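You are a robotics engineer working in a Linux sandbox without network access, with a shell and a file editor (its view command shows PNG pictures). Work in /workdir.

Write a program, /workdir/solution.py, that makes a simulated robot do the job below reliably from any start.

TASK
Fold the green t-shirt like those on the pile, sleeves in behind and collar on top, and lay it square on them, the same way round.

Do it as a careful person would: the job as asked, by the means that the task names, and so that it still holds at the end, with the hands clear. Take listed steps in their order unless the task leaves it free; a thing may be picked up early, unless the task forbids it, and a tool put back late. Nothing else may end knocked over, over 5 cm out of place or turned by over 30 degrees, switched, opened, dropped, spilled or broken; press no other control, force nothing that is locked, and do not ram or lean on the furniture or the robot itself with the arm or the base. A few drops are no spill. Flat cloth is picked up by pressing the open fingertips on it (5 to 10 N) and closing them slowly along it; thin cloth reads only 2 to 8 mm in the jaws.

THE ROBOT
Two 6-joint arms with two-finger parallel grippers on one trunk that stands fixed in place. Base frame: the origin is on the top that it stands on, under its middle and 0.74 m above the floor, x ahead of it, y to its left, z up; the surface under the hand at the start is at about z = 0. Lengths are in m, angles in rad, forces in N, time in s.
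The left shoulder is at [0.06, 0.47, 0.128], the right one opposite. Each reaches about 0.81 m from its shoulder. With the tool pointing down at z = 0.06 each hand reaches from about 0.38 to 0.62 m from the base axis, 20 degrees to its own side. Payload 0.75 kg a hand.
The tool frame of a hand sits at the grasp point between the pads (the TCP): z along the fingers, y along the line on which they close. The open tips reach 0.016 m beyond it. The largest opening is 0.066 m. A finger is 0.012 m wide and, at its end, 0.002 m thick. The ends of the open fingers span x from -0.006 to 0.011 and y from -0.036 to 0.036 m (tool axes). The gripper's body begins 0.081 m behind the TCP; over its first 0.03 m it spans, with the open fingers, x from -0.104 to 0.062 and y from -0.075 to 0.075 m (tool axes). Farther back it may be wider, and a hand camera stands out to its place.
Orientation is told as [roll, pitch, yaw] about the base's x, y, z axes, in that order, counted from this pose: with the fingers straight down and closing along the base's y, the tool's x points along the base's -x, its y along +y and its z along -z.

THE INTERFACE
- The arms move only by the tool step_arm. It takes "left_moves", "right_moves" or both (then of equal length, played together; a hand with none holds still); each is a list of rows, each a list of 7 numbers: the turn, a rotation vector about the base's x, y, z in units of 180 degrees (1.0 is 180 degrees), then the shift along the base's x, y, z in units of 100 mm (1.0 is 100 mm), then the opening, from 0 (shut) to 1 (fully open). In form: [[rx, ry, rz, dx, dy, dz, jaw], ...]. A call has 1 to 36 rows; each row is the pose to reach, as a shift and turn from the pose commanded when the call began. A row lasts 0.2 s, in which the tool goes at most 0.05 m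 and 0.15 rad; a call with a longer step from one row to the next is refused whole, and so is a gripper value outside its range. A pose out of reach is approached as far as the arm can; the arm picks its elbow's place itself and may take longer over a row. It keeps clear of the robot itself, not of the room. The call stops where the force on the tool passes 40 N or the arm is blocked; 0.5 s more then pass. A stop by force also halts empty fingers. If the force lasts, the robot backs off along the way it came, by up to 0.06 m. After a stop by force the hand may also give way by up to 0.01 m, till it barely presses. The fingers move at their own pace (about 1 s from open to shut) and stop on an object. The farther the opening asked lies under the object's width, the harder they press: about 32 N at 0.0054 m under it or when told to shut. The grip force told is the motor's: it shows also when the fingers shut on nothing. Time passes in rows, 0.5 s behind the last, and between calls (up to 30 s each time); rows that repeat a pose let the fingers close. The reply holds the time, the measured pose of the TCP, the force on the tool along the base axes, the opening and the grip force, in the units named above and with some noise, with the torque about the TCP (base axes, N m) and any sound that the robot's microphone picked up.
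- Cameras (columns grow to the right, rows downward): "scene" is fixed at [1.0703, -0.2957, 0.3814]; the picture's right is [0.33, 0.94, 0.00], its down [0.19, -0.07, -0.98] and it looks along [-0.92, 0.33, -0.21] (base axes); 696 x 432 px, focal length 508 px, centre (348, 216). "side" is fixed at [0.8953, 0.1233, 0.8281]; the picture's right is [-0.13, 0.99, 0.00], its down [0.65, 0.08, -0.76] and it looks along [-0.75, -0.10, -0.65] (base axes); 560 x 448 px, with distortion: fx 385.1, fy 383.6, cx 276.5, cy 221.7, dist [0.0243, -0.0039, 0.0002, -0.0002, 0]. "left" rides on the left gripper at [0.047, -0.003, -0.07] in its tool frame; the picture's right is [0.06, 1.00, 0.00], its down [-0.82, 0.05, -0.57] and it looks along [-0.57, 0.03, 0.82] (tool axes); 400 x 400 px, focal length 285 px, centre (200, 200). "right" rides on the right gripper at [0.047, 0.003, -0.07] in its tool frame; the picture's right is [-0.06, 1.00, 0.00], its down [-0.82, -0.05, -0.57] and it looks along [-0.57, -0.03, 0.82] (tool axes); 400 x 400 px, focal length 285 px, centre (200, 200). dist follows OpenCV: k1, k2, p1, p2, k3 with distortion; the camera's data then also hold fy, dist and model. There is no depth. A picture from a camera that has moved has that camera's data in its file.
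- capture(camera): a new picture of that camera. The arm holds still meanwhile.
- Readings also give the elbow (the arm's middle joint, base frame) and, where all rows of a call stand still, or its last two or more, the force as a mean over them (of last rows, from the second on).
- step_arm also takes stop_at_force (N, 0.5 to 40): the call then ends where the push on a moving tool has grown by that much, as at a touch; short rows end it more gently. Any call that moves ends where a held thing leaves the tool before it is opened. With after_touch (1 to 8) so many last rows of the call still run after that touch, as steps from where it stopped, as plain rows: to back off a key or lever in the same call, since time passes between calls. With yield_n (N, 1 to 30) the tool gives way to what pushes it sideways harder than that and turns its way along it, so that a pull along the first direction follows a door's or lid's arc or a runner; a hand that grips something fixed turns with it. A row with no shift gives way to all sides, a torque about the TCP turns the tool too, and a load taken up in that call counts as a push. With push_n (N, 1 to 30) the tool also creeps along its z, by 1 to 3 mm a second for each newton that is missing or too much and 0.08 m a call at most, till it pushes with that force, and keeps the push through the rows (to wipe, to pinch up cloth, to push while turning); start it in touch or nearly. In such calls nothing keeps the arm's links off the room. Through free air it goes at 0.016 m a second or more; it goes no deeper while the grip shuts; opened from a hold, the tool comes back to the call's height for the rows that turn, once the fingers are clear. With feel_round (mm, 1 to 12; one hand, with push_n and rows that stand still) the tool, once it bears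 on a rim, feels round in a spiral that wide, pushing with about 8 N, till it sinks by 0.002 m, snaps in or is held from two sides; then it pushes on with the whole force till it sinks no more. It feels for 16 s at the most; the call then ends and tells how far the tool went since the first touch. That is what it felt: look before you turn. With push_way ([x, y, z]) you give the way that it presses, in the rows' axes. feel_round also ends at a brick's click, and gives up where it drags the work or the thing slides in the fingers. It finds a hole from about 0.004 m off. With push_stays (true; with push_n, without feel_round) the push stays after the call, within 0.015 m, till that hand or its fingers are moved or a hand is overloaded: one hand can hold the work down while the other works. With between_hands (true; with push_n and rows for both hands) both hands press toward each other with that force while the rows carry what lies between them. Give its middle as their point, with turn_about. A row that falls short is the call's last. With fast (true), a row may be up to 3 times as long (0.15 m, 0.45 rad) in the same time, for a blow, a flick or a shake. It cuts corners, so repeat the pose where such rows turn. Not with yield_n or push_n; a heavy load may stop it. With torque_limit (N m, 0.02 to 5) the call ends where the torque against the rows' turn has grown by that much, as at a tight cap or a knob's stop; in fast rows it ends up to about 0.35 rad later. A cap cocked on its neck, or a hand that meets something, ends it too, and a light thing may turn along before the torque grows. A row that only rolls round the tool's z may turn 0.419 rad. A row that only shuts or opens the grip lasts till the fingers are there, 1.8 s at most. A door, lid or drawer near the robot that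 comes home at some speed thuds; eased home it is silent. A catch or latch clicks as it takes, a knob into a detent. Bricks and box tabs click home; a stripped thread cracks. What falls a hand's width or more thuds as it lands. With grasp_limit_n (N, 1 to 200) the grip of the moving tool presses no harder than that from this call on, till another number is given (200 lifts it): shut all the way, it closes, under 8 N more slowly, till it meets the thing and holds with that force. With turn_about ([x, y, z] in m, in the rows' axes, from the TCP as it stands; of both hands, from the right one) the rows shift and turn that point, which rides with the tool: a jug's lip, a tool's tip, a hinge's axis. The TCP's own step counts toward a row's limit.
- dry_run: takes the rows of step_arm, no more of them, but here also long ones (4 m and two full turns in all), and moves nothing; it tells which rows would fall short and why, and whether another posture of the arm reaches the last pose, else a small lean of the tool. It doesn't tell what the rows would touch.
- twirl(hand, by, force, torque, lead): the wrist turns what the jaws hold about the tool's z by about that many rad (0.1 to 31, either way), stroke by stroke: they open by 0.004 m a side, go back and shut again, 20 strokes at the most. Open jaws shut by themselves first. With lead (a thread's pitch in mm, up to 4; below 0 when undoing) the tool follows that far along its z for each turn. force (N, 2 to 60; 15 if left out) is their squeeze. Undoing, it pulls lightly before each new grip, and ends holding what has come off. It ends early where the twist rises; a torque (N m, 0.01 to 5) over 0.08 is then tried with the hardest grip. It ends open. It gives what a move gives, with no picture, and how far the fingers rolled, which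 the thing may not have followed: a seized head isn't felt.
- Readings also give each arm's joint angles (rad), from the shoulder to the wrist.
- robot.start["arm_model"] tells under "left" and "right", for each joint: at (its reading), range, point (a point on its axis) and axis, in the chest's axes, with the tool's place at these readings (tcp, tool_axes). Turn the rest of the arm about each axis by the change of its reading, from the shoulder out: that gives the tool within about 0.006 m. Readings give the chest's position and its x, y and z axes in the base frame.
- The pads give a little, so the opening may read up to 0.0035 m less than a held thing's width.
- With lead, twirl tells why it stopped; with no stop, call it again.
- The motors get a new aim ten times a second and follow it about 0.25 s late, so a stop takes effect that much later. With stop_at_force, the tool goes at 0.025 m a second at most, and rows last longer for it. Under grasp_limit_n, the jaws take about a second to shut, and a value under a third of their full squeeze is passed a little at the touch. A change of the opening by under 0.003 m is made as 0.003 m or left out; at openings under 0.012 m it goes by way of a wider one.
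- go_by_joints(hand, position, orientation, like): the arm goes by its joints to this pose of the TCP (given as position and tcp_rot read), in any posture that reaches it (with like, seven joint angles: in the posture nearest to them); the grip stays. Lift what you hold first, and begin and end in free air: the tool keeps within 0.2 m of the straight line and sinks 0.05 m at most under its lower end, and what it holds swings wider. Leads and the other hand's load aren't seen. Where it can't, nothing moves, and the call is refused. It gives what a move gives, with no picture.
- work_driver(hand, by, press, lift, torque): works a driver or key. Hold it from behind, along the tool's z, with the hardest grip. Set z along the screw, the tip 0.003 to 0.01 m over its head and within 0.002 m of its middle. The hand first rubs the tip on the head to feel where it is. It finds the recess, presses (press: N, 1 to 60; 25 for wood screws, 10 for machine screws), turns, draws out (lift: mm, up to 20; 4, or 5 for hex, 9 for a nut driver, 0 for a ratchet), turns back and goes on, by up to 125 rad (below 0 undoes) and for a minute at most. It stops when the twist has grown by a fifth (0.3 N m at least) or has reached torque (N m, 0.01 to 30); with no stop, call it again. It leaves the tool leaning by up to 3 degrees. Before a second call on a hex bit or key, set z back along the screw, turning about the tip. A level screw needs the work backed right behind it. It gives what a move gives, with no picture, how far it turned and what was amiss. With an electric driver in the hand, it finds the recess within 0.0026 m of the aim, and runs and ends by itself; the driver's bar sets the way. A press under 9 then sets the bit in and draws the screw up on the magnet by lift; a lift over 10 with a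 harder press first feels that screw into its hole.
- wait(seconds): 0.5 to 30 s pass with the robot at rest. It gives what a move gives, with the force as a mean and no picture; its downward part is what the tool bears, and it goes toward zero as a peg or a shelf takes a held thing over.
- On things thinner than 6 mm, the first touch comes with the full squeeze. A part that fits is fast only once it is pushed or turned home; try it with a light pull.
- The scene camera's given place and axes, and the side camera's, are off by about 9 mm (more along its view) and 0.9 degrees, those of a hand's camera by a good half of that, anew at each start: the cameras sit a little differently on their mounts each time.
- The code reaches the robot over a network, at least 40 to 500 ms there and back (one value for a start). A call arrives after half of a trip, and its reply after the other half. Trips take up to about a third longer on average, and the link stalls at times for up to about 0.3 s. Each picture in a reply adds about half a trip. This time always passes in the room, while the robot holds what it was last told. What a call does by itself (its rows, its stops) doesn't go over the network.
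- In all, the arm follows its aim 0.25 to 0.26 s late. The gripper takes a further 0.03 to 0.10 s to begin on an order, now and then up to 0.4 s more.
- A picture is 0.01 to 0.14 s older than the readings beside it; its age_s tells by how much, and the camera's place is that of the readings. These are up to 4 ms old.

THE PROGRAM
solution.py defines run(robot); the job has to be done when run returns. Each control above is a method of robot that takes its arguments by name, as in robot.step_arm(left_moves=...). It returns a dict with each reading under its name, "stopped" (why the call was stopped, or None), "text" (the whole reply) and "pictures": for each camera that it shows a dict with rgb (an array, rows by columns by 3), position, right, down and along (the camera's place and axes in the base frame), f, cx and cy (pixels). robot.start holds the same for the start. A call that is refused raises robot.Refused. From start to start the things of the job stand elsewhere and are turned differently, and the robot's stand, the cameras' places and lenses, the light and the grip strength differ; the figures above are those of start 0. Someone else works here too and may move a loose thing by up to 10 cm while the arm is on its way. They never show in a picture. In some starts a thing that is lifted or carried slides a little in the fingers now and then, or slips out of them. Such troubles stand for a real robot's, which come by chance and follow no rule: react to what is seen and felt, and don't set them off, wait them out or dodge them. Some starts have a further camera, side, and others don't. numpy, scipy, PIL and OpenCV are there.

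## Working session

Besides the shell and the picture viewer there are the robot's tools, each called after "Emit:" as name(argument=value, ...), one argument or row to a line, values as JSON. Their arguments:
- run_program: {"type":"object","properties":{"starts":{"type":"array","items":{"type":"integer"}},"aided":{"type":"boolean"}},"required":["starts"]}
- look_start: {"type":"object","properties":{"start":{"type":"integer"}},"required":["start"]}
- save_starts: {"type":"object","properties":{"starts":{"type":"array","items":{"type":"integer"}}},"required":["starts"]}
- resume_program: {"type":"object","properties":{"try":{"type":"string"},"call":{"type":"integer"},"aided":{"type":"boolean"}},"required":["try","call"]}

Start 0 reads:
t: 0.0
left_position: [0.3966, 0.4698, 0.2693]
left_tcp_rot: [0.002, 0.014, 0.001]
left_force: [-0.4, 0.9, -0.5]
left_torque: [0.01, 0.01, 0.03]
left_finger_gap: 0.066
left_gripper_force: 0.0
left_joint angles: [0.002, -0.059, 0.0, 1.504, -0.002, 1.712, 0.002]
left_elbow: [0.102, 0.47, 0.4311]
right_position: [0.3668, -0.4129, 0.2744]
right_tcp_rot: [0.0, 0.012, 0.002]
right_force: [-0.1, 0.7, -0.1]
right_torque: [-0.02, -0.01, -0.01]
right_finger_gap: 0.066
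right_gripper_force: 0.1
right_joint angles: [0.182, -0.14, 0.0, 1.574, 0.003, 1.721, 0.18]
right_elbow: [0.0769, -0.4671, 0.4333]
chest position: [0.0001, -0.0, 0.128]
chest axes: [[1.0, 0.0, 0.0], [0.0, 1.0, 0.0], [0.0, 0.0, 1.0]]
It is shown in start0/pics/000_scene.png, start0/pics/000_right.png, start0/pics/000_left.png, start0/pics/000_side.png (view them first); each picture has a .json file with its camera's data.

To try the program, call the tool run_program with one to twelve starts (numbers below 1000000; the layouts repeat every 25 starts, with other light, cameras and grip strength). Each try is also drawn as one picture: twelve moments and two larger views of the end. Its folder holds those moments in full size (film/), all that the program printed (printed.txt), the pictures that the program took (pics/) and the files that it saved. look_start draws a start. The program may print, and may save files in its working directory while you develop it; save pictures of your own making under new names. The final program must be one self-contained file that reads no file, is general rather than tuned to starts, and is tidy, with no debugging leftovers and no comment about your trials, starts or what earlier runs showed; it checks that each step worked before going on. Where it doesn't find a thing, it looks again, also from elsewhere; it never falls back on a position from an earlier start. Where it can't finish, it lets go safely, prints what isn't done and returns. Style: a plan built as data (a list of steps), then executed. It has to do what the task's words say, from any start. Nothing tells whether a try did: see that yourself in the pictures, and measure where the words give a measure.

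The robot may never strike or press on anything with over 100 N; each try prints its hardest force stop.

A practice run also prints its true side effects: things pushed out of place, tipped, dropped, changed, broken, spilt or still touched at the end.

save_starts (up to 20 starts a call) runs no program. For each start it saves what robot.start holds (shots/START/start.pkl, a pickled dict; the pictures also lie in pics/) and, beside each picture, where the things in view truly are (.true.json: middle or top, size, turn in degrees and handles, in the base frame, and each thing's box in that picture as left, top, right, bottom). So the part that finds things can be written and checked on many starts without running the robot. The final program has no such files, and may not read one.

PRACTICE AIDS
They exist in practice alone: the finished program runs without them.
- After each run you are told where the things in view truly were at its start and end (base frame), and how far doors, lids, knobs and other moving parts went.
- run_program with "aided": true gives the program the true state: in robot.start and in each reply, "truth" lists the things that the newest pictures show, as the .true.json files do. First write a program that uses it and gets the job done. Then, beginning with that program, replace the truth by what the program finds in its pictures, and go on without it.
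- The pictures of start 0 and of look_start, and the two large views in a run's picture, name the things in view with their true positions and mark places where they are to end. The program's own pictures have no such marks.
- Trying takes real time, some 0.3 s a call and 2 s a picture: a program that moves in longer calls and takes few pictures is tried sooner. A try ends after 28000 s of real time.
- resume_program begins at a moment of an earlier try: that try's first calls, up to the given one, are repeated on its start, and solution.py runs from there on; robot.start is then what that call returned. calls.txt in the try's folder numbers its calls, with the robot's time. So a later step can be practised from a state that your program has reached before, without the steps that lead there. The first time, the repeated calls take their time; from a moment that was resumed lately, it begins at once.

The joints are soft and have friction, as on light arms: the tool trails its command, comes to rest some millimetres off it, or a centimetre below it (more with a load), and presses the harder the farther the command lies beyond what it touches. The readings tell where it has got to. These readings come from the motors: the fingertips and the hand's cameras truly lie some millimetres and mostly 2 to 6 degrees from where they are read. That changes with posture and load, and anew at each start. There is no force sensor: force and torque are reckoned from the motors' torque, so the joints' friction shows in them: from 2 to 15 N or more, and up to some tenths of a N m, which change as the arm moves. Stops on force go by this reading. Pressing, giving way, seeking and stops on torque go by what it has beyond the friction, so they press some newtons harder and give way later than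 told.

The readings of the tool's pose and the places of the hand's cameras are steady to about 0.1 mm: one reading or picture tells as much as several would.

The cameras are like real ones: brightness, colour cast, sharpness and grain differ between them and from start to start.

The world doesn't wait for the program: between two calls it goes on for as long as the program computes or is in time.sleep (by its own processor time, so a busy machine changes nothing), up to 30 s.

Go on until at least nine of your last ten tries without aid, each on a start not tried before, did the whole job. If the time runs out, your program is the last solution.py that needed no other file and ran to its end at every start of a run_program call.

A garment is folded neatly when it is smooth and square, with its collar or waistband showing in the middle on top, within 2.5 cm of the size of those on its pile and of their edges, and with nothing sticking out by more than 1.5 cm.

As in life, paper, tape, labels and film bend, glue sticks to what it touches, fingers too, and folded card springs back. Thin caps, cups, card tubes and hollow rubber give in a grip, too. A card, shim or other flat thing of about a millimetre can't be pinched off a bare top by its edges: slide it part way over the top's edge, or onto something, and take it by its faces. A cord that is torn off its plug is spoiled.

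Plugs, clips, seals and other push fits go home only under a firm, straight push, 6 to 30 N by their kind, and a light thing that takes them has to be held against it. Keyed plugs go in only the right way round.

```bash
cd /workdir; ls -laR . | head -50; for f in start0/pics/*.json; do echo $f; cat $f; echo; done; nproc; free -g; python3 -V; pip list 2>/dev/null
```

```text
.:
total 16
drwxr-xr-x  4 agent agent 4096 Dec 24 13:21 .
drwxr-xr-x 22 root  root  4096 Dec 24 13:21 ..
drwxr-xr-x  2 agent agent 4096 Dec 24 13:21 pics
drwxr-xr-x  3 agent agent 4096 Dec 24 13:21 start0

./pics:
total 8
drwxr-xr-x 2 agent agent 4096 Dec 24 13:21 .
drwxr-xr-x 4 agent agent 4096 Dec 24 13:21 ..

./start0:
total 12
drwxr-xr-x 3 agent agent 4096 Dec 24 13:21 .
drwxr-xr-x 4 agent agent 4096 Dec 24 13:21 ..
drwxr-xr-x 2 agent agent 4096 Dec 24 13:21 pics

./start0/pics:
total 1492
drwxr-xr-x 2 agent agent   4096 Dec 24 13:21 .
drwxr-xr-x 3 agent agent   4096 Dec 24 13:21 ..
-rw-r--r-- 1 agent agent    198 Jan  1  1970 000_left.json
-rw-r--r-- 1 agent agent 217539 Jan  1  1970 000_left.png
-rw-r--r-- 1 agent agent    200 Jan  1  1970 000_right.json
-rw-r--r-- 1 agent agent 255727 Jan  1  1970 000_right.png
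-rw-r--r-- 1 agent agent    198 Jan  1  1970 000_scene.json
-rw-r--r-- 1 agent agent 587566 Jan  1  1970 000_scene.png
-rw-r--r-- 1 agent agent    275 Jan  1  1970 000_side.json
-rw-r--r-- 1 agent agent 432942 Jan  1  1970 000_side.png
start0/pics/000_left.json
{"position": [0.3509, 0.4666, 0.3397], "right": [-0.0614, 0.9982, 0.0034], "down": [0.8252, 0.0488, 0.5627], "along": [0.5615, 0.0374, -0.8266], "f": 285.3, "cx": 200.0, "cy": 200.0, "age_s": 0.095}
start0/pics/000_right.json
{"position": [0.3186, -0.4101, 0.3452], "right": [0.058, 0.9983, -0.0002], "down": [0.8247, -0.0478, 0.5635], "along": [0.5626, -0.0329, -0.8261], "f": 285.3, "cx": 200.0, "cy": 200.0, "age_s": 0.099}
start0/pics/000_scene.json
{"position": [1.0703, -0.2957, 0.3814], "right": [0.3343, 0.9425, 0.0], "down": [0.1934, -0.0686, -0.9787], "along": [-0.9224, 0.3272, -0.2052], "f": 507.8, "cx": 348.0, "cy": 216.0, "age_s": 0.081}
start0/pics/000_side.json
{"position": [0.8953, 0.1233, 0.8281], "right": [-0.1291, 0.9916, 0.0], "down": [0.6487, 0.0845, -0.7563], "along": [-0.75, -0.0976, -0.6542], "f": 385.1, "cx": 276.5, "cy": 221.7, "fy": 383.6, "dist": [0.0243, -0.0039, 0.0002, -0.0002, 0], "model": "radial", "age_s": 0.103}
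2
               total        used        free      shared  buff/cache   available
Mem:               3           0           3           0           0           3
Swap:              0           0           0
Python 3.13.15
```

View /workdir/start0/pics/000_scene.png

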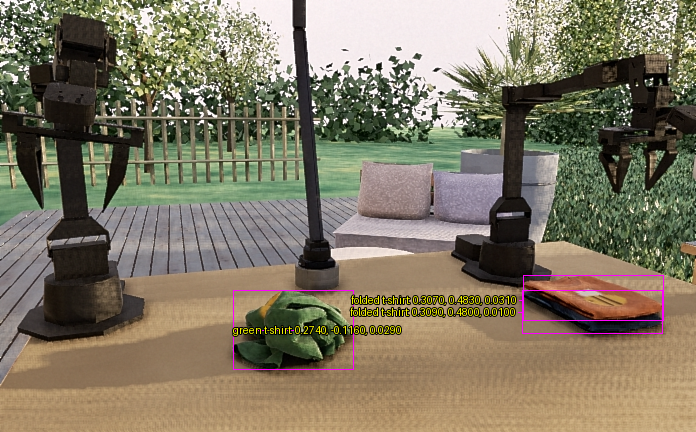

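View /workdir/start0/pics/000_side.png

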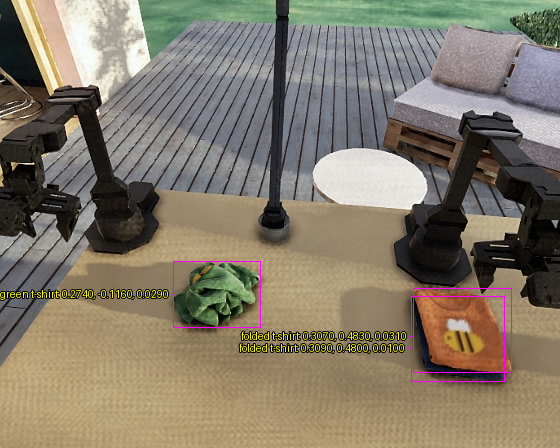

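View /workdir/start0/pics/000_left.png

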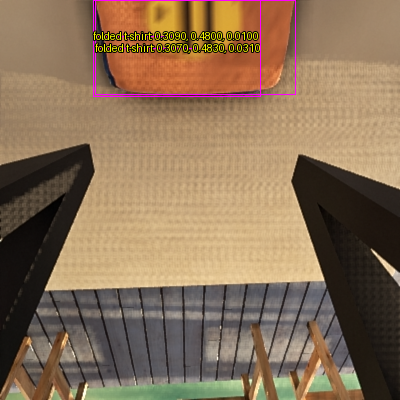

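View /workdir/start0/pics/000_right.png

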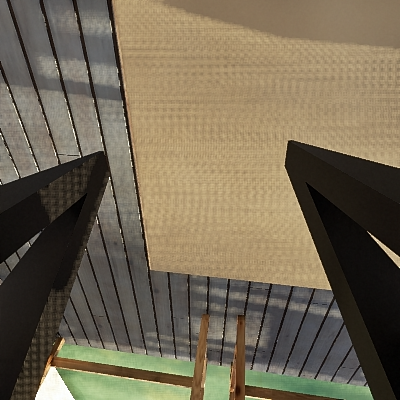

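Emit:
save_starts(
  starts=[0,1,2,3,4,5,6,7,8,9,10,11,12,13,14,15,16,17,18,19],
)

```text
shots/0: start.pkl, pics/000_scene.true.json, pics/000_right.true.json, pics/000_left.true.json, pics/000_side.true.json
shots/1: start.pkl, pics/000_scene.true.json, pics/000_right.true.json, pics/000_left.true.json, pics/000_side.true.json
shots/2: start.pkl, pics/000_scene.true.json, pics/000_right.true.json, pics/000_left.true.json, pics/000_side.true.json
shots/3: start.pkl, pics/000_scene.true.json, pics/000_right.true.json, pics/000_left.true.json, pics/000_side.true.json
shots/4: start.pkl, pics/000_scene.true.json, pics/000_right.true.json, pics/000_left.true.json, pics/000_side.true.json
shots/5: start.pkl, pics/000_scene.true.json, pics/000_right.true.json, pics/000_left.true.json, pics/000_side.true.json
shots/6: start.pkl, pics/000_scene.true.json, pics/000_right.true.json, pics/000_left.true.json, pics/000_side.true.json
shots/7: start.pkl, pics/000_scene.true.json, pics/000_right.true.json, pics/000_left.true.json, pics/000_side.true.json
shots/8: start.pkl, pics/000_scene.true.json, pics/000_right.true.json, pics/000_left.true.json, pics/000_side.true.json
shots/9: start.pkl, pics/000_scene.true.json, pics/000_right.true.json, pics/000_left.true.json, pics/000_side.true.json
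shots/10: start.pkl, pics/000_scene.true.json, pics/000_right.true.json, pics/000_left.true.json, pics/000_side.true.json
shots/11: start.pkl, pics/000_scene.true.json, pics/000_right.true.json, pics/000_left.true.json, pics/000_side.true.json
shots/12: start.pkl, pics/000_scene.true.json, pics/000_right.true.json, pics/000_left.true.json, pics/000_side.true.json
shots/13: start.pkl, pics/000_scene.true.json, pics/000_right.true.json, pics/000_left.true.json, pics/000_side.true.json
shots/14: start.pkl, pics/000_scene.true.json, pics/000_right.true.json, pics/000_left.true.json, pics/000_side.true.json
shots/15: start.pkl, pics/000_scene.true.json, pics/000_right.true.json, pics/000_left.true.json, pics/000_side.true.json
shots/16: start.pkl, pics/000_scene.true.json, pics/000_right.true.json, pics/000_left.true.json, pics/000_side.true.json
shots/17: start.pkl, pics/000_scene.true.json, pics/000_right.true.json, pics/000_left.true.json, pics/000_side.true.json
shots/18: start.pkl, pics/000_scene.true.json, pics/000_right.true.json, pics/000_left.true.json, pics/000_side.true.json
shots/19: start.pkl, pics/000_scene.true.json, pics/000_right.true.json, pics/000_left.true.json, pics/000_side.true.json
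```

```bash
cd /workdir; python3 -c "
import numpy, scipy, cv2, PIL; print(numpy.__version__, scipy.__version__, cv2.__version__, PIL.__version__)"; python3 -c "
import pkgutil; print([m.name for m in pkgutil.iter_modules() if not m.name.startswith('_')][-80:])"; which gcc g++ cc clang; lscpu | head -20
```

```text
2.3.5 1.16.1 4.12.0 12.3.0
['socket', 'socketserver', 'sqlite3', 'sre_compile', 'sre_constants', 'sre_parse', 'ssl', 'stat', 'statistics', 'string', 'stringprep', 'struct', 'subprocess', 'symtable', 'sysconfig', 'tabnanny', 'tarfile', 'tempfile', 'test', 'textwrap', 'this', 'threading', 'timeit', 'tkinter', 'token', 'tokenize', 'tomllib', 'trace', 'traceback', 'tracemalloc', 'tty', 'turtle', 'turtledemo', 'types', 'typing', 'unittest', 'urllib', 'uuid', 'venv', 'warnings', 'wave', 'weakref', 'webbrowser', 'wsgiref', 'xml', 'xmlrpc', 'zipapp', 'zipfile', 'zipimport', 'zoneinfo', 'array', 'binascii', 'cmath', 'fcntl', 'grp', 'math', 'mmap', 'pyexpat', 'readline', 'resource', 'select', 'syslog', 'termios', 'unicodedata', 'xxlimited', 'xxlimited_35', 'xxsubtype', 'zlib', 'OpenGL', 'PIL', 'absl', 'etils', 'fsspec', 'glfw', 'importlib_resources', 'mujoco', 'numpy', 'scipy', 'typing_extensions', 'zipp']which: no gcc in (/usr/local/sbin:/usr/local/bin:/usr/sbin:/usr/bin:/sbin:/bin)
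which: no g++ in (/usr/local/sbin:/usr/local/bin:/usr/sbin:/usr/bin:/sbin:/bin)
which: no cc in (/usr/local/sbin:/usr/local/bin:/usr/sbin:/usr/bin:/sbin:/bin)
which: no clang in (/usr/local/sbin:/usr/local/bin:/usr/sbin:/usr/bin:/sbin:/bin)
bash: lscpu: command not found
```

Emit:
save_starts(
  starts=[20,21,22,23,24,25,26,27,28,29],
)

```text
shots/20: start.pkl, pics/000_scene.true.json, pics/000_right.true.json, pics/000_left.true.json, pics/000_side.true.json
shots/21: start.pkl, pics/000_scene.true.json, pics/000_right.true.json, pics/000_left.true.json, pics/000_side.true.json
shots/22: start.pkl, pics/000_scene.true.json, pics/000_right.true.json, pics/000_left.true.json, pics/000_side.true.json
shots/23: start.pkl, pics/000_scene.true.json, pics/000_right.true.json, pics/000_left.true.json, pics/000_side.true.json
shots/24: start.pkl, pics/000_scene.true.json, pics/000_right.true.json, pics/000_left.true.json, pics/000_side.true.json
shots/25: start.pkl, pics/000_scene.true.json, pics/000_right.true.json, pics/000_left.true.json, pics/000_side.true.json
shots/26: start.pkl, pics/000_scene.true.json, pics/000_right.true.json, pics/000_left.true.json, pics/000_side.true.json
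shots/27: start.pkl, pics/000_scene.true.json, pics/000_right.true.json, pics/000_left.true.json, pics/000_side.true.json
shots/28: start.pkl, pics/000_scene.true.json, pics/000_right.true.json, pics/000_left.true.json, pics/000_side.true.json
shots/29: start.pkl, pics/000_scene.true.json, pics/000_right.true.json, pics/000_left.true.json, pics/000_side.true.json
```

```bash
cd /workdir; mkdir -p tmp; cat > mont.py <<'E'
import pickle, json, numpy as np, cv2
from PIL import Image
for cam in ['scene','side']:
  for part in range(3):
    ims=[]
    for s in range(part*10, part*10+10):
        d=pickle.load(open(f'shots/{s}/start.pkl','rb'))
        p=d['pictures'].get(cam)
        im=p['rgb'].copy() if p else np.zeros((448,560,3),np.uint8)
        im=cv2.resize(im,(560,348) if cam=='scene' else (500,400),interpolation=cv2.INTER_AREA)
        cv2.putText(im,str(s),(5,25),0,0.9,(255,0,0),2)
        ims.append(im)
    ims+= [ims[0]*0]*2
    Image.fromarray(np.vstack([np.hstack(ims[i:i+3]) for i in range(0,12,3)])).save(f'tmp/m_{cam}{part}.jpg',quality=90)
for s in range(30):
    d=pickle.load(open(f'shots/{s}/start.pkl','rb'))
    t=json.load(open(f'shots/{s}/pics/000_scene.true.json'))['things']
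    print(s,list(d['pictures']),d['left_position'],d['right_position'],d['chest position'],d['arm_model']['left']['point'][0],d['arm_model']['right']['point'][0])
    for c in ['scene','side']:
        if c in d['pictures']:
            p=d['pictures'][c]; print('    ',c,p['position'],p['along'],p['f'],p['rgb'].shape)
    for x in t: print('    ',x['name'],x['centre'],x.get('size'),x.get('yaw'),x.get('lies_open'),x.get('top_z'))
E
python3 mont.py
```

```text
0 ['scene', 'right', 'left', 'side'] [0.3966, 0.4698, 0.2693] [0.3668, -0.4129, 0.2744] [0.0001, -0.0, 0.128] [0.06, 0.47, -0.048] [0.06, -0.47, -0.048]
     scene [ 1.0703 -0.2957  0.3814] [-0.9224  0.3272 -0.2052] 507.8 (432, 696, 3)
     side [0.8953 0.1233 0.8281] [-0.75   -0.0976 -0.6542] 385.1 (448, 560, 3)
     green t-shirt [0.274, -0.116, 0.029] None None 0.22 0.091
     folded t-shirt [0.307, 0.483, 0.031] [0.189, 0.229, 0.021] 91.0 None None
     folded t-shirt [0.309, 0.48, 0.01] [0.189, 0.229, 0.021] 89.0 None None
1 ['scene', 'right', 'left', 'side'] [0.2874, 0.0242, 0.2324] [0.2877, -0.3039, 0.3278] [-0.0, 0.0, 0.128] [0.06, 0.47, -0.048] [0.06, -0.47, -0.048]
     scene [ 0.5592 -0.6369  0.4373] [-0.4862  0.806  -0.3377] 593.5 (432, 696, 3)
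     side [6.292e-01 6.000e-04 6.794e-01] [-0.6302 -0.2504 -0.7349] 601.1 (448, 560, 3)
     green t-shirt [0.286, -0.086, 0.029] None None 0.22 0.09
2 ['scene', 'right', 'left', 'side'] [0.3007, 0.4044, 0.3586] [0.3952, -0.4709, 0.2031] [-0.0002, -0.0, 0.1281] [0.06, 0.47, -0.048] [0.06, -0.47, -0.048]
     scene [ 1.0037 -0.4122  0.5213] [-0.8615  0.3769 -0.3403] 585.9 (432, 696, 3)
     side [-0.2533  0.2784  0.8881] [ 0.6317 -0.2329 -0.7394] 509.7 (448, 560, 3)
     green t-shirt [0.357, 0.249, 0.029] None None 0.21 0.09
     folded t-shirt [0.293, -0.383, 0.031] [0.189, 0.229, 0.021] -89.0 None None
     folded t-shirt [0.291, -0.38, 0.01] [0.189, 0.229, 0.021] -91.0 None None
3 ['scene', 'right', 'left', 'side'] [0.3969, 0.4692, 0.2959] [0.3733, -0.3712, 0.3005] [0.0002, -0.0, 0.128] [0.06, 0.47, -0.048] [0.06, -0.47, -0.048]
     scene [0.9218 0.5676 0.4521] [-0.7865 -0.5621 -0.2558] 593.5 (432, 696, 3)
     side [-0.2157 -0.3719  0.8558] [ 0.6341  0.3703 -0.6788] 573.8 (448, 560, 3)
     green t-shirt [0.324, -0.153, 0.029] None None 0.21 0.091
     folded t-shirt [0.307, 0.483, 0.031] [0.189, 0.229, 0.021] 91.0 None None
     folded t-shirt [0.309, 0.48, 0.01] [0.189, 0.229, 0.021] 89.0 None None
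4 ['scene', 'right', 'left', 'side'] [0.3494, 0.045, 0.2322] [0.3782, -0.3413, 0.2751] [0.0, -0.0, 0.1279] [0.06, 0.47, -0.048] [0.06, -0.47, -0.048]
     scene [ 0.9161 -0.2613  0.4056] [-0.9256  0.1566 -0.3446] 566.9 (432, 696, 3)
     side [ 0.9022 -0.7451  0.7536] [-0.5746  0.6062 -0.5498] 601.1 (448, 560, 3)
     green t-shirt [0.434, -0.159, 0.029] None None 0.22 0.091
5 ['scene', 'right', 'left', 'side'] [0.3969, 0.471, 0.289] [0.312, -0.2788, 0.2937] [-0.0001, 0.0, 0.1279] [0.06, 0.47, -0.048] [0.06, -0.47, -0.048]
     scene [ 1.4032 -0.1805  0.4923] [-0.9325  0.2326 -0.2762] 593.5 (432, 696, 3)
     side [-0.222  -0.2467  0.7668] [ 0.6964  0.3358 -0.6343] 578.1 (448, 560, 3)
     green t-shirt [0.42, -0.117, 0.029] None None 0.22 0.091
     folded t-shirt [0.407, 0.483, 0.031] [0.189, 0.229, 0.021] 91.0 None None
     folded t-shirt [0.409, 0.48, 0.01] [0.189, 0.229, 0.021] 89.0 None None
6 ['scene', 'right', 'left', 'side'] [0.2765, 0.0816, 0.2845] [0.2969, -0.1898, 0.3069] [0.0001, 0.0, 0.1279] [0.06, 0.47, -0.048] [0.06, -0.47, -0.048]
     scene [-0.2875  0.517   0.4594] [ 0.5451 -0.7708 -0.3298] 593.5 (432, 696, 3)
     side [-0.3714 -0.5604  1.0056] [ 0.4839  0.5141 -0.7082] 601.1 (448, 560, 3)
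     green t-shirt [0.179, -0.01, 0.029] None None 0.22 0.091
7 ['scene', 'right', 'left', 'side'] [0.2723, 0.3643, 0.3381] [0.3952, -0.4693, 0.2037] [-0.0, -0.0, 0.1281] [0.06, 0.47, -0.048] [0.06, -0.47, -0.048]
     scene [ 1.0634 -0.3233  0.4372] [-0.9283  0.2508 -0.2743] 578.6 (432, 696, 3)
     side [-0.12    0.4351  0.8199] [ 0.5595 -0.4617 -0.6883] 601.1 (448, 560, 3)
     green t-shirt [0.401, 0.183, 0.029] None None 0.22 0.091
     folded t-shirt [0.343, -0.433, 0.031] [0.189, 0.229, 0.021] -89.0 None None
     folded t-shirt [0.341, -0.43, 0.01] [0.189, 0.229, 0.021] -91.0 None None
8 ['scene', 'right', 'left', 'side'] [0.2881, 0.0105, 0.232] [0.3356, -0.3158, 0.2354] [-0.0, 0.0, 0.1282] [0.06, 0.47, -0.048] [0.06, -0.47, -0.048]
     scene [ 0.9352 -0.1264  0.3905] [-0.9488 -0.0451 -0.3127] 578.2 (432, 696, 3)
     side [ 0.9158 -0.4014  0.9748] [-0.5923  0.3191 -0.7399] 601.1 (448, 560, 3)
     green t-shirt [0.418, -0.06, 0.029] None None 0.22 0.091
9 ['scene', 'right', 'left', 'side'] [0.3255, 0.1359, 0.2336] [0.3583, -0.2138, 0.2337] [-0.0, -0.0001, 0.128] [0.06, 0.47, -0.048] [0.06, -0.47, -0.048]
     scene [-0.1015 -0.7197  0.3262] [ 0.3379  0.9269 -0.1632] 593.5 (432, 696, 3)
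     side [-0.1203  0.6007  0.5871] [ 0.235  -0.8499 -0.4717] 601.1 (448, 560, 3)
     green t-shirt [0.13, -0.055, 0.029] None None 0.21 0.09
     folded t-shirt [0.559, 0.407, 0.031] [0.189, 0.229, 0.021] 46.0 None None
     folded t-shirt [0.557, 0.404, 0.01] [0.189, 0.229, 0.021] 44.0 None None
10 ['scene', 'right', 'left', 'side'] [0.3969, 0.4692, 0.2977] [0.3813, -0.4004, 0.3038] [-0.0, 0.0001, 0.1281] [0.06, 0.47, -0.048] [0.06, -0.47, -0.048]
     scene [0.8579 0.5912 0.5684] [-0.7    -0.6076 -0.3752] 593.5 (432, 696, 3)
     side [1.1701 0.2111 1.0312] [-0.7486 -0.1432 -0.6473] 563.5 (448, 560, 3)
     green t-shirt [0.345, -0.145, 0.029] None None 0.22 0.091
     folded t-shirt [0.307, 0.483, 0.031] [0.189, 0.229, 0.021] 91.0 None None
     folded t-shirt [0.309, 0.48, 0.01] [0.189, 0.229, 0.021] 89.0 None None
11 ['scene', 'right', 'left', 'side'] [0.3499, 0.0471, 0.2316] [0.3497, -0.293, 0.2341] [0.0, -0.0, 0.1279] [0.06, 0.47, -0.048] [0.06, -0.47, -0.048]
     scene [ 0.9185 -0.0106  0.3256] [-0.9605 -0.1821 -0.2105] 548.7 (432, 696, 3)
     side [ 0.5476 -0.4196  0.7289] [-0.3882  0.4843 -0.7841] 601.1 (448, 560, 3)
     green t-shirt [0.411, -0.096, 0.029] None None 0.21 0.091
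12 ['scene', 'right', 'left', 'side'] [0.3465, 0.0647, 0.2319] [0.2767, -0.2203, 0.2959] [0.0, -0.0, 0.128] [0.06, 0.47, -0.048] [0.06, -0.47, -0.048]
     scene [0.6249 0.4543 0.3599] [-0.5217 -0.8244 -0.2194] 593.5 (432, 696, 3)
     side [ 0.7192 -0.1841  0.6738] [-0.6706  0.1666 -0.7229] 601.1 (448, 560, 3)
     green t-shirt [0.37, -0.149, 0.029] None None 0.21 0.09
13 ['scene', 'right', 'left', 'side'] [0.2976, 0.1909, 0.2967] [0.3492, -0.0544, 0.2316] [0.0, -0.0, 0.128] [0.06, 0.47, -0.048] [0.06, -0.47, -0.048]
     scene [-0.2059  0.5991  0.451 ] [ 0.4574 -0.8247 -0.3328] 593.5 (432, 696, 3)
     side [-0.0791 -0.4134  0.7744] [ 0.2812  0.6386 -0.7163] 601.1 (448, 560, 3)
     green t-shirt [0.167, 0.055, 0.029] None None 0.22 0.09
14 ['scene', 'right', 'left', 'side'] [0.3512, 0.4107, 0.2798] [0.3955, -0.4705, 0.2034] [-0.0, -0.0, 0.1278] [0.06, 0.47, -0.048] [0.06, -0.47, -0.048]
     scene [1.0287 0.3956 0.3548] [-0.8796 -0.4353 -0.1919] 550.3 (432, 696, 3)
     side [-0.2139  0.3739  0.8565] [ 0.5962 -0.3238 -0.7347] 554.7 (448, 560, 3)
     green t-shirt [0.278, 0.267, 0.029] None None 0.22 0.091
     folded t-shirt [0.293, -0.383, 0.031] [0.189, 0.229, 0.021] -89.0 None None
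     folded t-shirt [0.291, -0.38, 0.01] [0.189, 0.229, 0.021] -91.0 None None
15 ['scene', 'right', 'left', 'side'] [0.3124, 0.1634, 0.2337] [0.3453, -0.0709, 0.2317] [-0.0, 0.0, 0.128] [0.06, 0.47, -0.048] [0.06, -0.47, -0.048]
     scene [ 0.7029 -0.4949  0.3379] [-0.696   0.6966 -0.1741] 593.5 (432, 696, 3)
     side [-0.0445 -0.3979  0.7963] [ 0.2233  0.6043 -0.7648] 601.1 (448, 560, 3)
     green t-shirt [0.184, 0.008, 0.029] None None 0.22 0.09
     folded t-shirt [0.549, -0.417, 0.031] [0.189, 0.229, 0.021] -44.0 None None
16 ['scene', 'right', 'left', 'side'] [0.3103, 0.476, 0.2576] [0.3954, -0.4696, 0.2031] [0.0001, -0.0001, 0.1279] [0.06, 0.47, -0.048] [0.06, -0.47, -0.048]
     scene [ 1.168  -0.0198  0.3458] [-9.865e-01 -6.000e-04 -1.639e-01] 492.3 (432, 696, 3)
     side [-0.2407  0.5543  0.7736] [ 0.6401 -0.4679 -0.6093] 601.1 (448, 560, 3)
     green t-shirt [0.349, 0.226, 0.029] None None 0.22 0.091
     folded t-shirt [0.293, -0.383, 0.031] [0.189, 0.229, 0.021] -89.0 None None
     folded t-shirt [0.291, -0.38, 0.01] [0.189, 0.229, 0.021] -91.0 None None
17 ['scene', 'right', 'left', 'side'] [0.2876, 0.0188, 0.2319] [0.3352, -0.3368, 0.3241] [-0.0002, 0.0001, 0.1281] [0.06, 0.47, -0.048] [0.06, -0.47, -0.048]
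     scene [-0.2607 -0.4501  0.4325] [ 0.8513  0.441  -0.2841] 593.5 (432, 696, 3)
     side [ 0.856  -0.2633  1.0251] [-0.5432  0.2103 -0.8128] 601.1 (448, 560, 3)
     green t-shirt [0.407, -0.14, 0.029] None None 0.22 0.091
18 ['scene', 'right', 'left', 'side'] [0.2971, 0.3871, 0.3278] [0.3951, -0.4711, 0.2032] [-0.0001, -0.0001, 0.128] [0.06, 0.47, -0.048] [0.06, -0.47, -0.048]
     scene [ 1.0732 -0.3653  0.3547] [-0.9369  0.3055 -0.1698] 575.5 (432, 696, 3)
     side [-0.1461  0.4645  0.8011] [ 0.5784 -0.4595 -0.674 ] 601.1 (448, 560, 3)
     green t-shirt [0.39, 0.235, 0.029] None None 0.21 0.09
     folded t-shirt [0.343, -0.433, 0.031] [0.189, 0.229, 0.021] -89.0 None None
     folded t-shirt [0.341, -0.43, 0.01] [0.189, 0.229, 0.021] -91.0 None None
19 ['scene', 'right', 'left', 'side'] [0.3309, 0.4044, 0.3269] [0.3954, -0.4707, 0.2034] [-0.0, 0.0, 0.1279] [0.06, 0.47, -0.048] [0.06, -0.47, -0.048]
     scene [ 1.1106 -0.1599  0.424 ] [-0.9608  0.1178 -0.2509] 508.0 (432, 696, 3)
     side [0.8695 0.4339 0.6579] [-0.6734 -0.4541 -0.5834] 459.0 (448, 560, 3)
     green t-shirt [0.35, 0.258, 0.029] None None 0.22 0.091
     folded t-shirt [0.293, -0.383, 0.031] [0.189, 0.229, 0.021] -89.0 None None
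     folded t-shirt [0.291, -0.38, 0.01] [0.189, 0.229, 0.021] -91.0 None None
20 ['scene', 'right', 'left', 'side'] [0.2865, 0.3053, 0.3427] [0.3956, -0.4695, 0.2032] [-0.0, -0.0001, 0.1282] [0.06, 0.47, -0.048] [0.06, -0.47, -0.048]
     scene [1.0866 0.0073 0.4249] [-0.9477 -0.1065 -0.301 ] 548.9 (432, 696, 3)
     side [-0.2381  0.2593  0.794 ] [ 0.6689 -0.2953 -0.6822] 563.6 (448, 560, 3)
     green t-shirt [0.413, 0.197, 0.029] None None 0.22 0.09
     folded t-shirt [0.343, -0.433, 0.031] [0.189, 0.229, 0.021] -89.0 None None
     folded t-shirt [0.341, -0.43, 0.01] [0.189, 0.229, 0.021] -91.0 None None
21 ['scene', 'right', 'left', 'side'] [0.2878, 0.0153, 0.2317] [0.3698, -0.4158, 0.2846] [-0.0001, -0.0, 0.128] [0.06, 0.47, -0.048] [0.06, -0.47, -0.048]
     scene [ 0.9015 -0.1775  0.4215] [-0.9435 -0.0494 -0.3277] 593.5 (432, 696, 3)
     side [0.0347 0.3488 0.6361] [ 0.2953 -0.7607 -0.578 ] 601.1 (448, 560, 3)
     green t-shirt [0.321, -0.133, 0.029] None None 0.22 0.091
22 ['scene', 'right', 'left', 'side'] [0.3007, 0.1858, 0.3017] [0.3399, -0.0938, 0.2328] [-0.0, -0.0, 0.1281] [0.06, 0.47, -0.048] [0.06, -0.47, -0.048]
     scene [-0.1708 -0.6666  0.3208] [ 0.3904  0.9109 -0.1337] 593.5 (432, 696, 3)
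     side [0.7129 0.0096 0.722 ] [-0.7694  0.079  -0.6339] 601.1 (448, 560, 3)
     green t-shirt [0.14, 0.085, 0.029] None None 0.22 0.09
     folded t-shirt [0.549, -0.417, 0.031] [0.189, 0.229, 0.021] -44.0 None None
23 ['scene', 'right', 'left', 'side'] [0.2772, 0.3137, 0.3519] [0.3954, -0.4691, 0.2032] [0.0001, 0.0001, 0.1279] [0.06, 0.47, -0.048] [0.06, -0.47, -0.048]
     scene [-0.4     0.3713  0.5038] [ 0.8462 -0.4083 -0.3422] 593.5 (432, 696, 3)
     side [ 0.7482 -0.4414  0.8092] [-0.5195  0.5944 -0.6139] 601.1 (448, 560, 3)
     green t-shirt [0.398, 0.179, 0.029] None None 0.22 0.091
     folded t-shirt [0.343, -0.433, 0.031] [0.189, 0.229, 0.021] -89.0 None None
     folded t-shirt [0.341, -0.43, 0.01] [0.189, 0.229, 0.021] -91.0 None None
24 ['scene', 'right', 'left', 'side'] [0.3453, 0.069, 0.2321] [0.3195, -0.1503, 0.2548] [0.0, -0.0, 0.128] [0.06, 0.47, -0.048] [0.06, -0.47, -0.048]
     scene [ 0.8845 -0.0596  0.3545] [-0.9812  0.0352 -0.19  ] 593.5 (432, 696, 3)
     side [-0.1394  0.4847  0.6907] [ 0.3452 -0.7031 -0.6216] 601.1 (448, 560, 3)
     green t-shirt [0.145, -0.052, 0.029] None None 0.22 0.091
25 ['scene', 'right', 'left', 'side'] [0.3961, 0.4698, 0.2622] [0.3197, -0.353, 0.2681] [-0.0001, 0.0, 0.1279] [0.06, 0.47, -0.048] [0.06, -0.47, -0.048]
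     scene [1.2639 0.5313 0.6946] [-0.842  -0.3804 -0.3826] 593.5 (432, 696, 3)
     side [ 0.9597 -0.1223  0.6791] [-0.8157  0.2011 -0.5423] 406.8 (448, 560, 3)
     green t-shirt [0.274, -0.116, 0.029] None None 0.22 0.091
     folded t-shirt [0.307, 0.483, 0.031] [0.189, 0.229, 0.021] 91.0 None None
     folded t-shirt [0.309, 0.48, 0.01] [0.189, 0.229, 0.021] 89.0 None None
26 ['scene', 'right', 'left', 'side'] [0.3965, 0.4696, 0.2669] [0.3397, -0.377, 0.2721] [-0.0001, 0.0, 0.128] [0.06, 0.47, -0.048] [0.06, -0.47, -0.048]
     scene [0.8813 0.5554 0.5499] [-0.7478 -0.5502 -0.3718] 593.5 (432, 696, 3)
     side [-0.2616 -0.4192  0.7914] [ 0.668   0.4072 -0.6229] 601.1 (448, 560, 3)
     green t-shirt [0.286, -0.086, 0.029] None None 0.22 0.09
     folded t-shirt [0.307, 0.483, 0.031] [0.189, 0.229, 0.021] 91.0 None None
     folded t-shirt [0.309, 0.48, 0.01] [0.189, 0.229, 0.021] 89.0 None None
27 ['scene', 'right', 'left', 'side'] [0.3709, 0.4121, 0.2344] [0.3953, -0.4704, 0.203] [-0.0, -0.0001, 0.1279] [0.06, 0.47, -0.048] [0.06, -0.47, -0.048]
     scene [ 1.0541 -0.4061  0.3483] [-0.9119  0.3806 -0.1535] 545.7 (432, 696, 3)
     side [-0.3608  0.2445  0.8104] [ 0.7224 -0.215  -0.6572] 523.3 (448, 560, 3)
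     green t-shirt [0.357, 0.249, 0.029] None None 0.21 0.09
     folded t-shirt [0.293, -0.383, 0.031] [0.189, 0.229, 0.021] -89.0 None None
     folded t-shirt [0.291, -0.38, 0.01] [0.189, 0.229, 0.021] -91.0 None None
28 ['scene', 'right', 'left', 'side'] [0.2882, 0.0107, 0.2318] [0.3202, -0.2691, 0.2663] [0.0, 0.0, 0.1281] [0.06, 0.47, -0.048] [0.06, -0.47, -0.048]
     scene [ 0.7519 -0.3716  0.4522] [-0.8103  0.4106 -0.4182] 589.2 (432, 696, 3)
     side [-0.0803 -0.4735  0.6884] [ 0.4669  0.5784 -0.6689] 601.1 (448, 560, 3)
     green t-shirt [0.324, -0.153, 0.029] None None 0.21 0.091
29 ['scene', 'right', 'left', 'side'] [0.2866, 0.0287, 0.2324] [0.3416, -0.2397, 0.2343] [-0.0001, -0.0, 0.1281] [0.06, 0.47, -0.048] [0.06, -0.47, -0.048]
     scene [-0.2314 -0.4696  0.3902] [ 0.7988  0.5528 -0.2374] 593.5 (432, 696, 3)
     side [0.6555 0.2337 0.6478] [-0.5219 -0.5045 -0.6879] 601.1 (448, 560, 3)
     green t-shirt [0.434, -0.159, 0.029] None None 0.22 0.091
```

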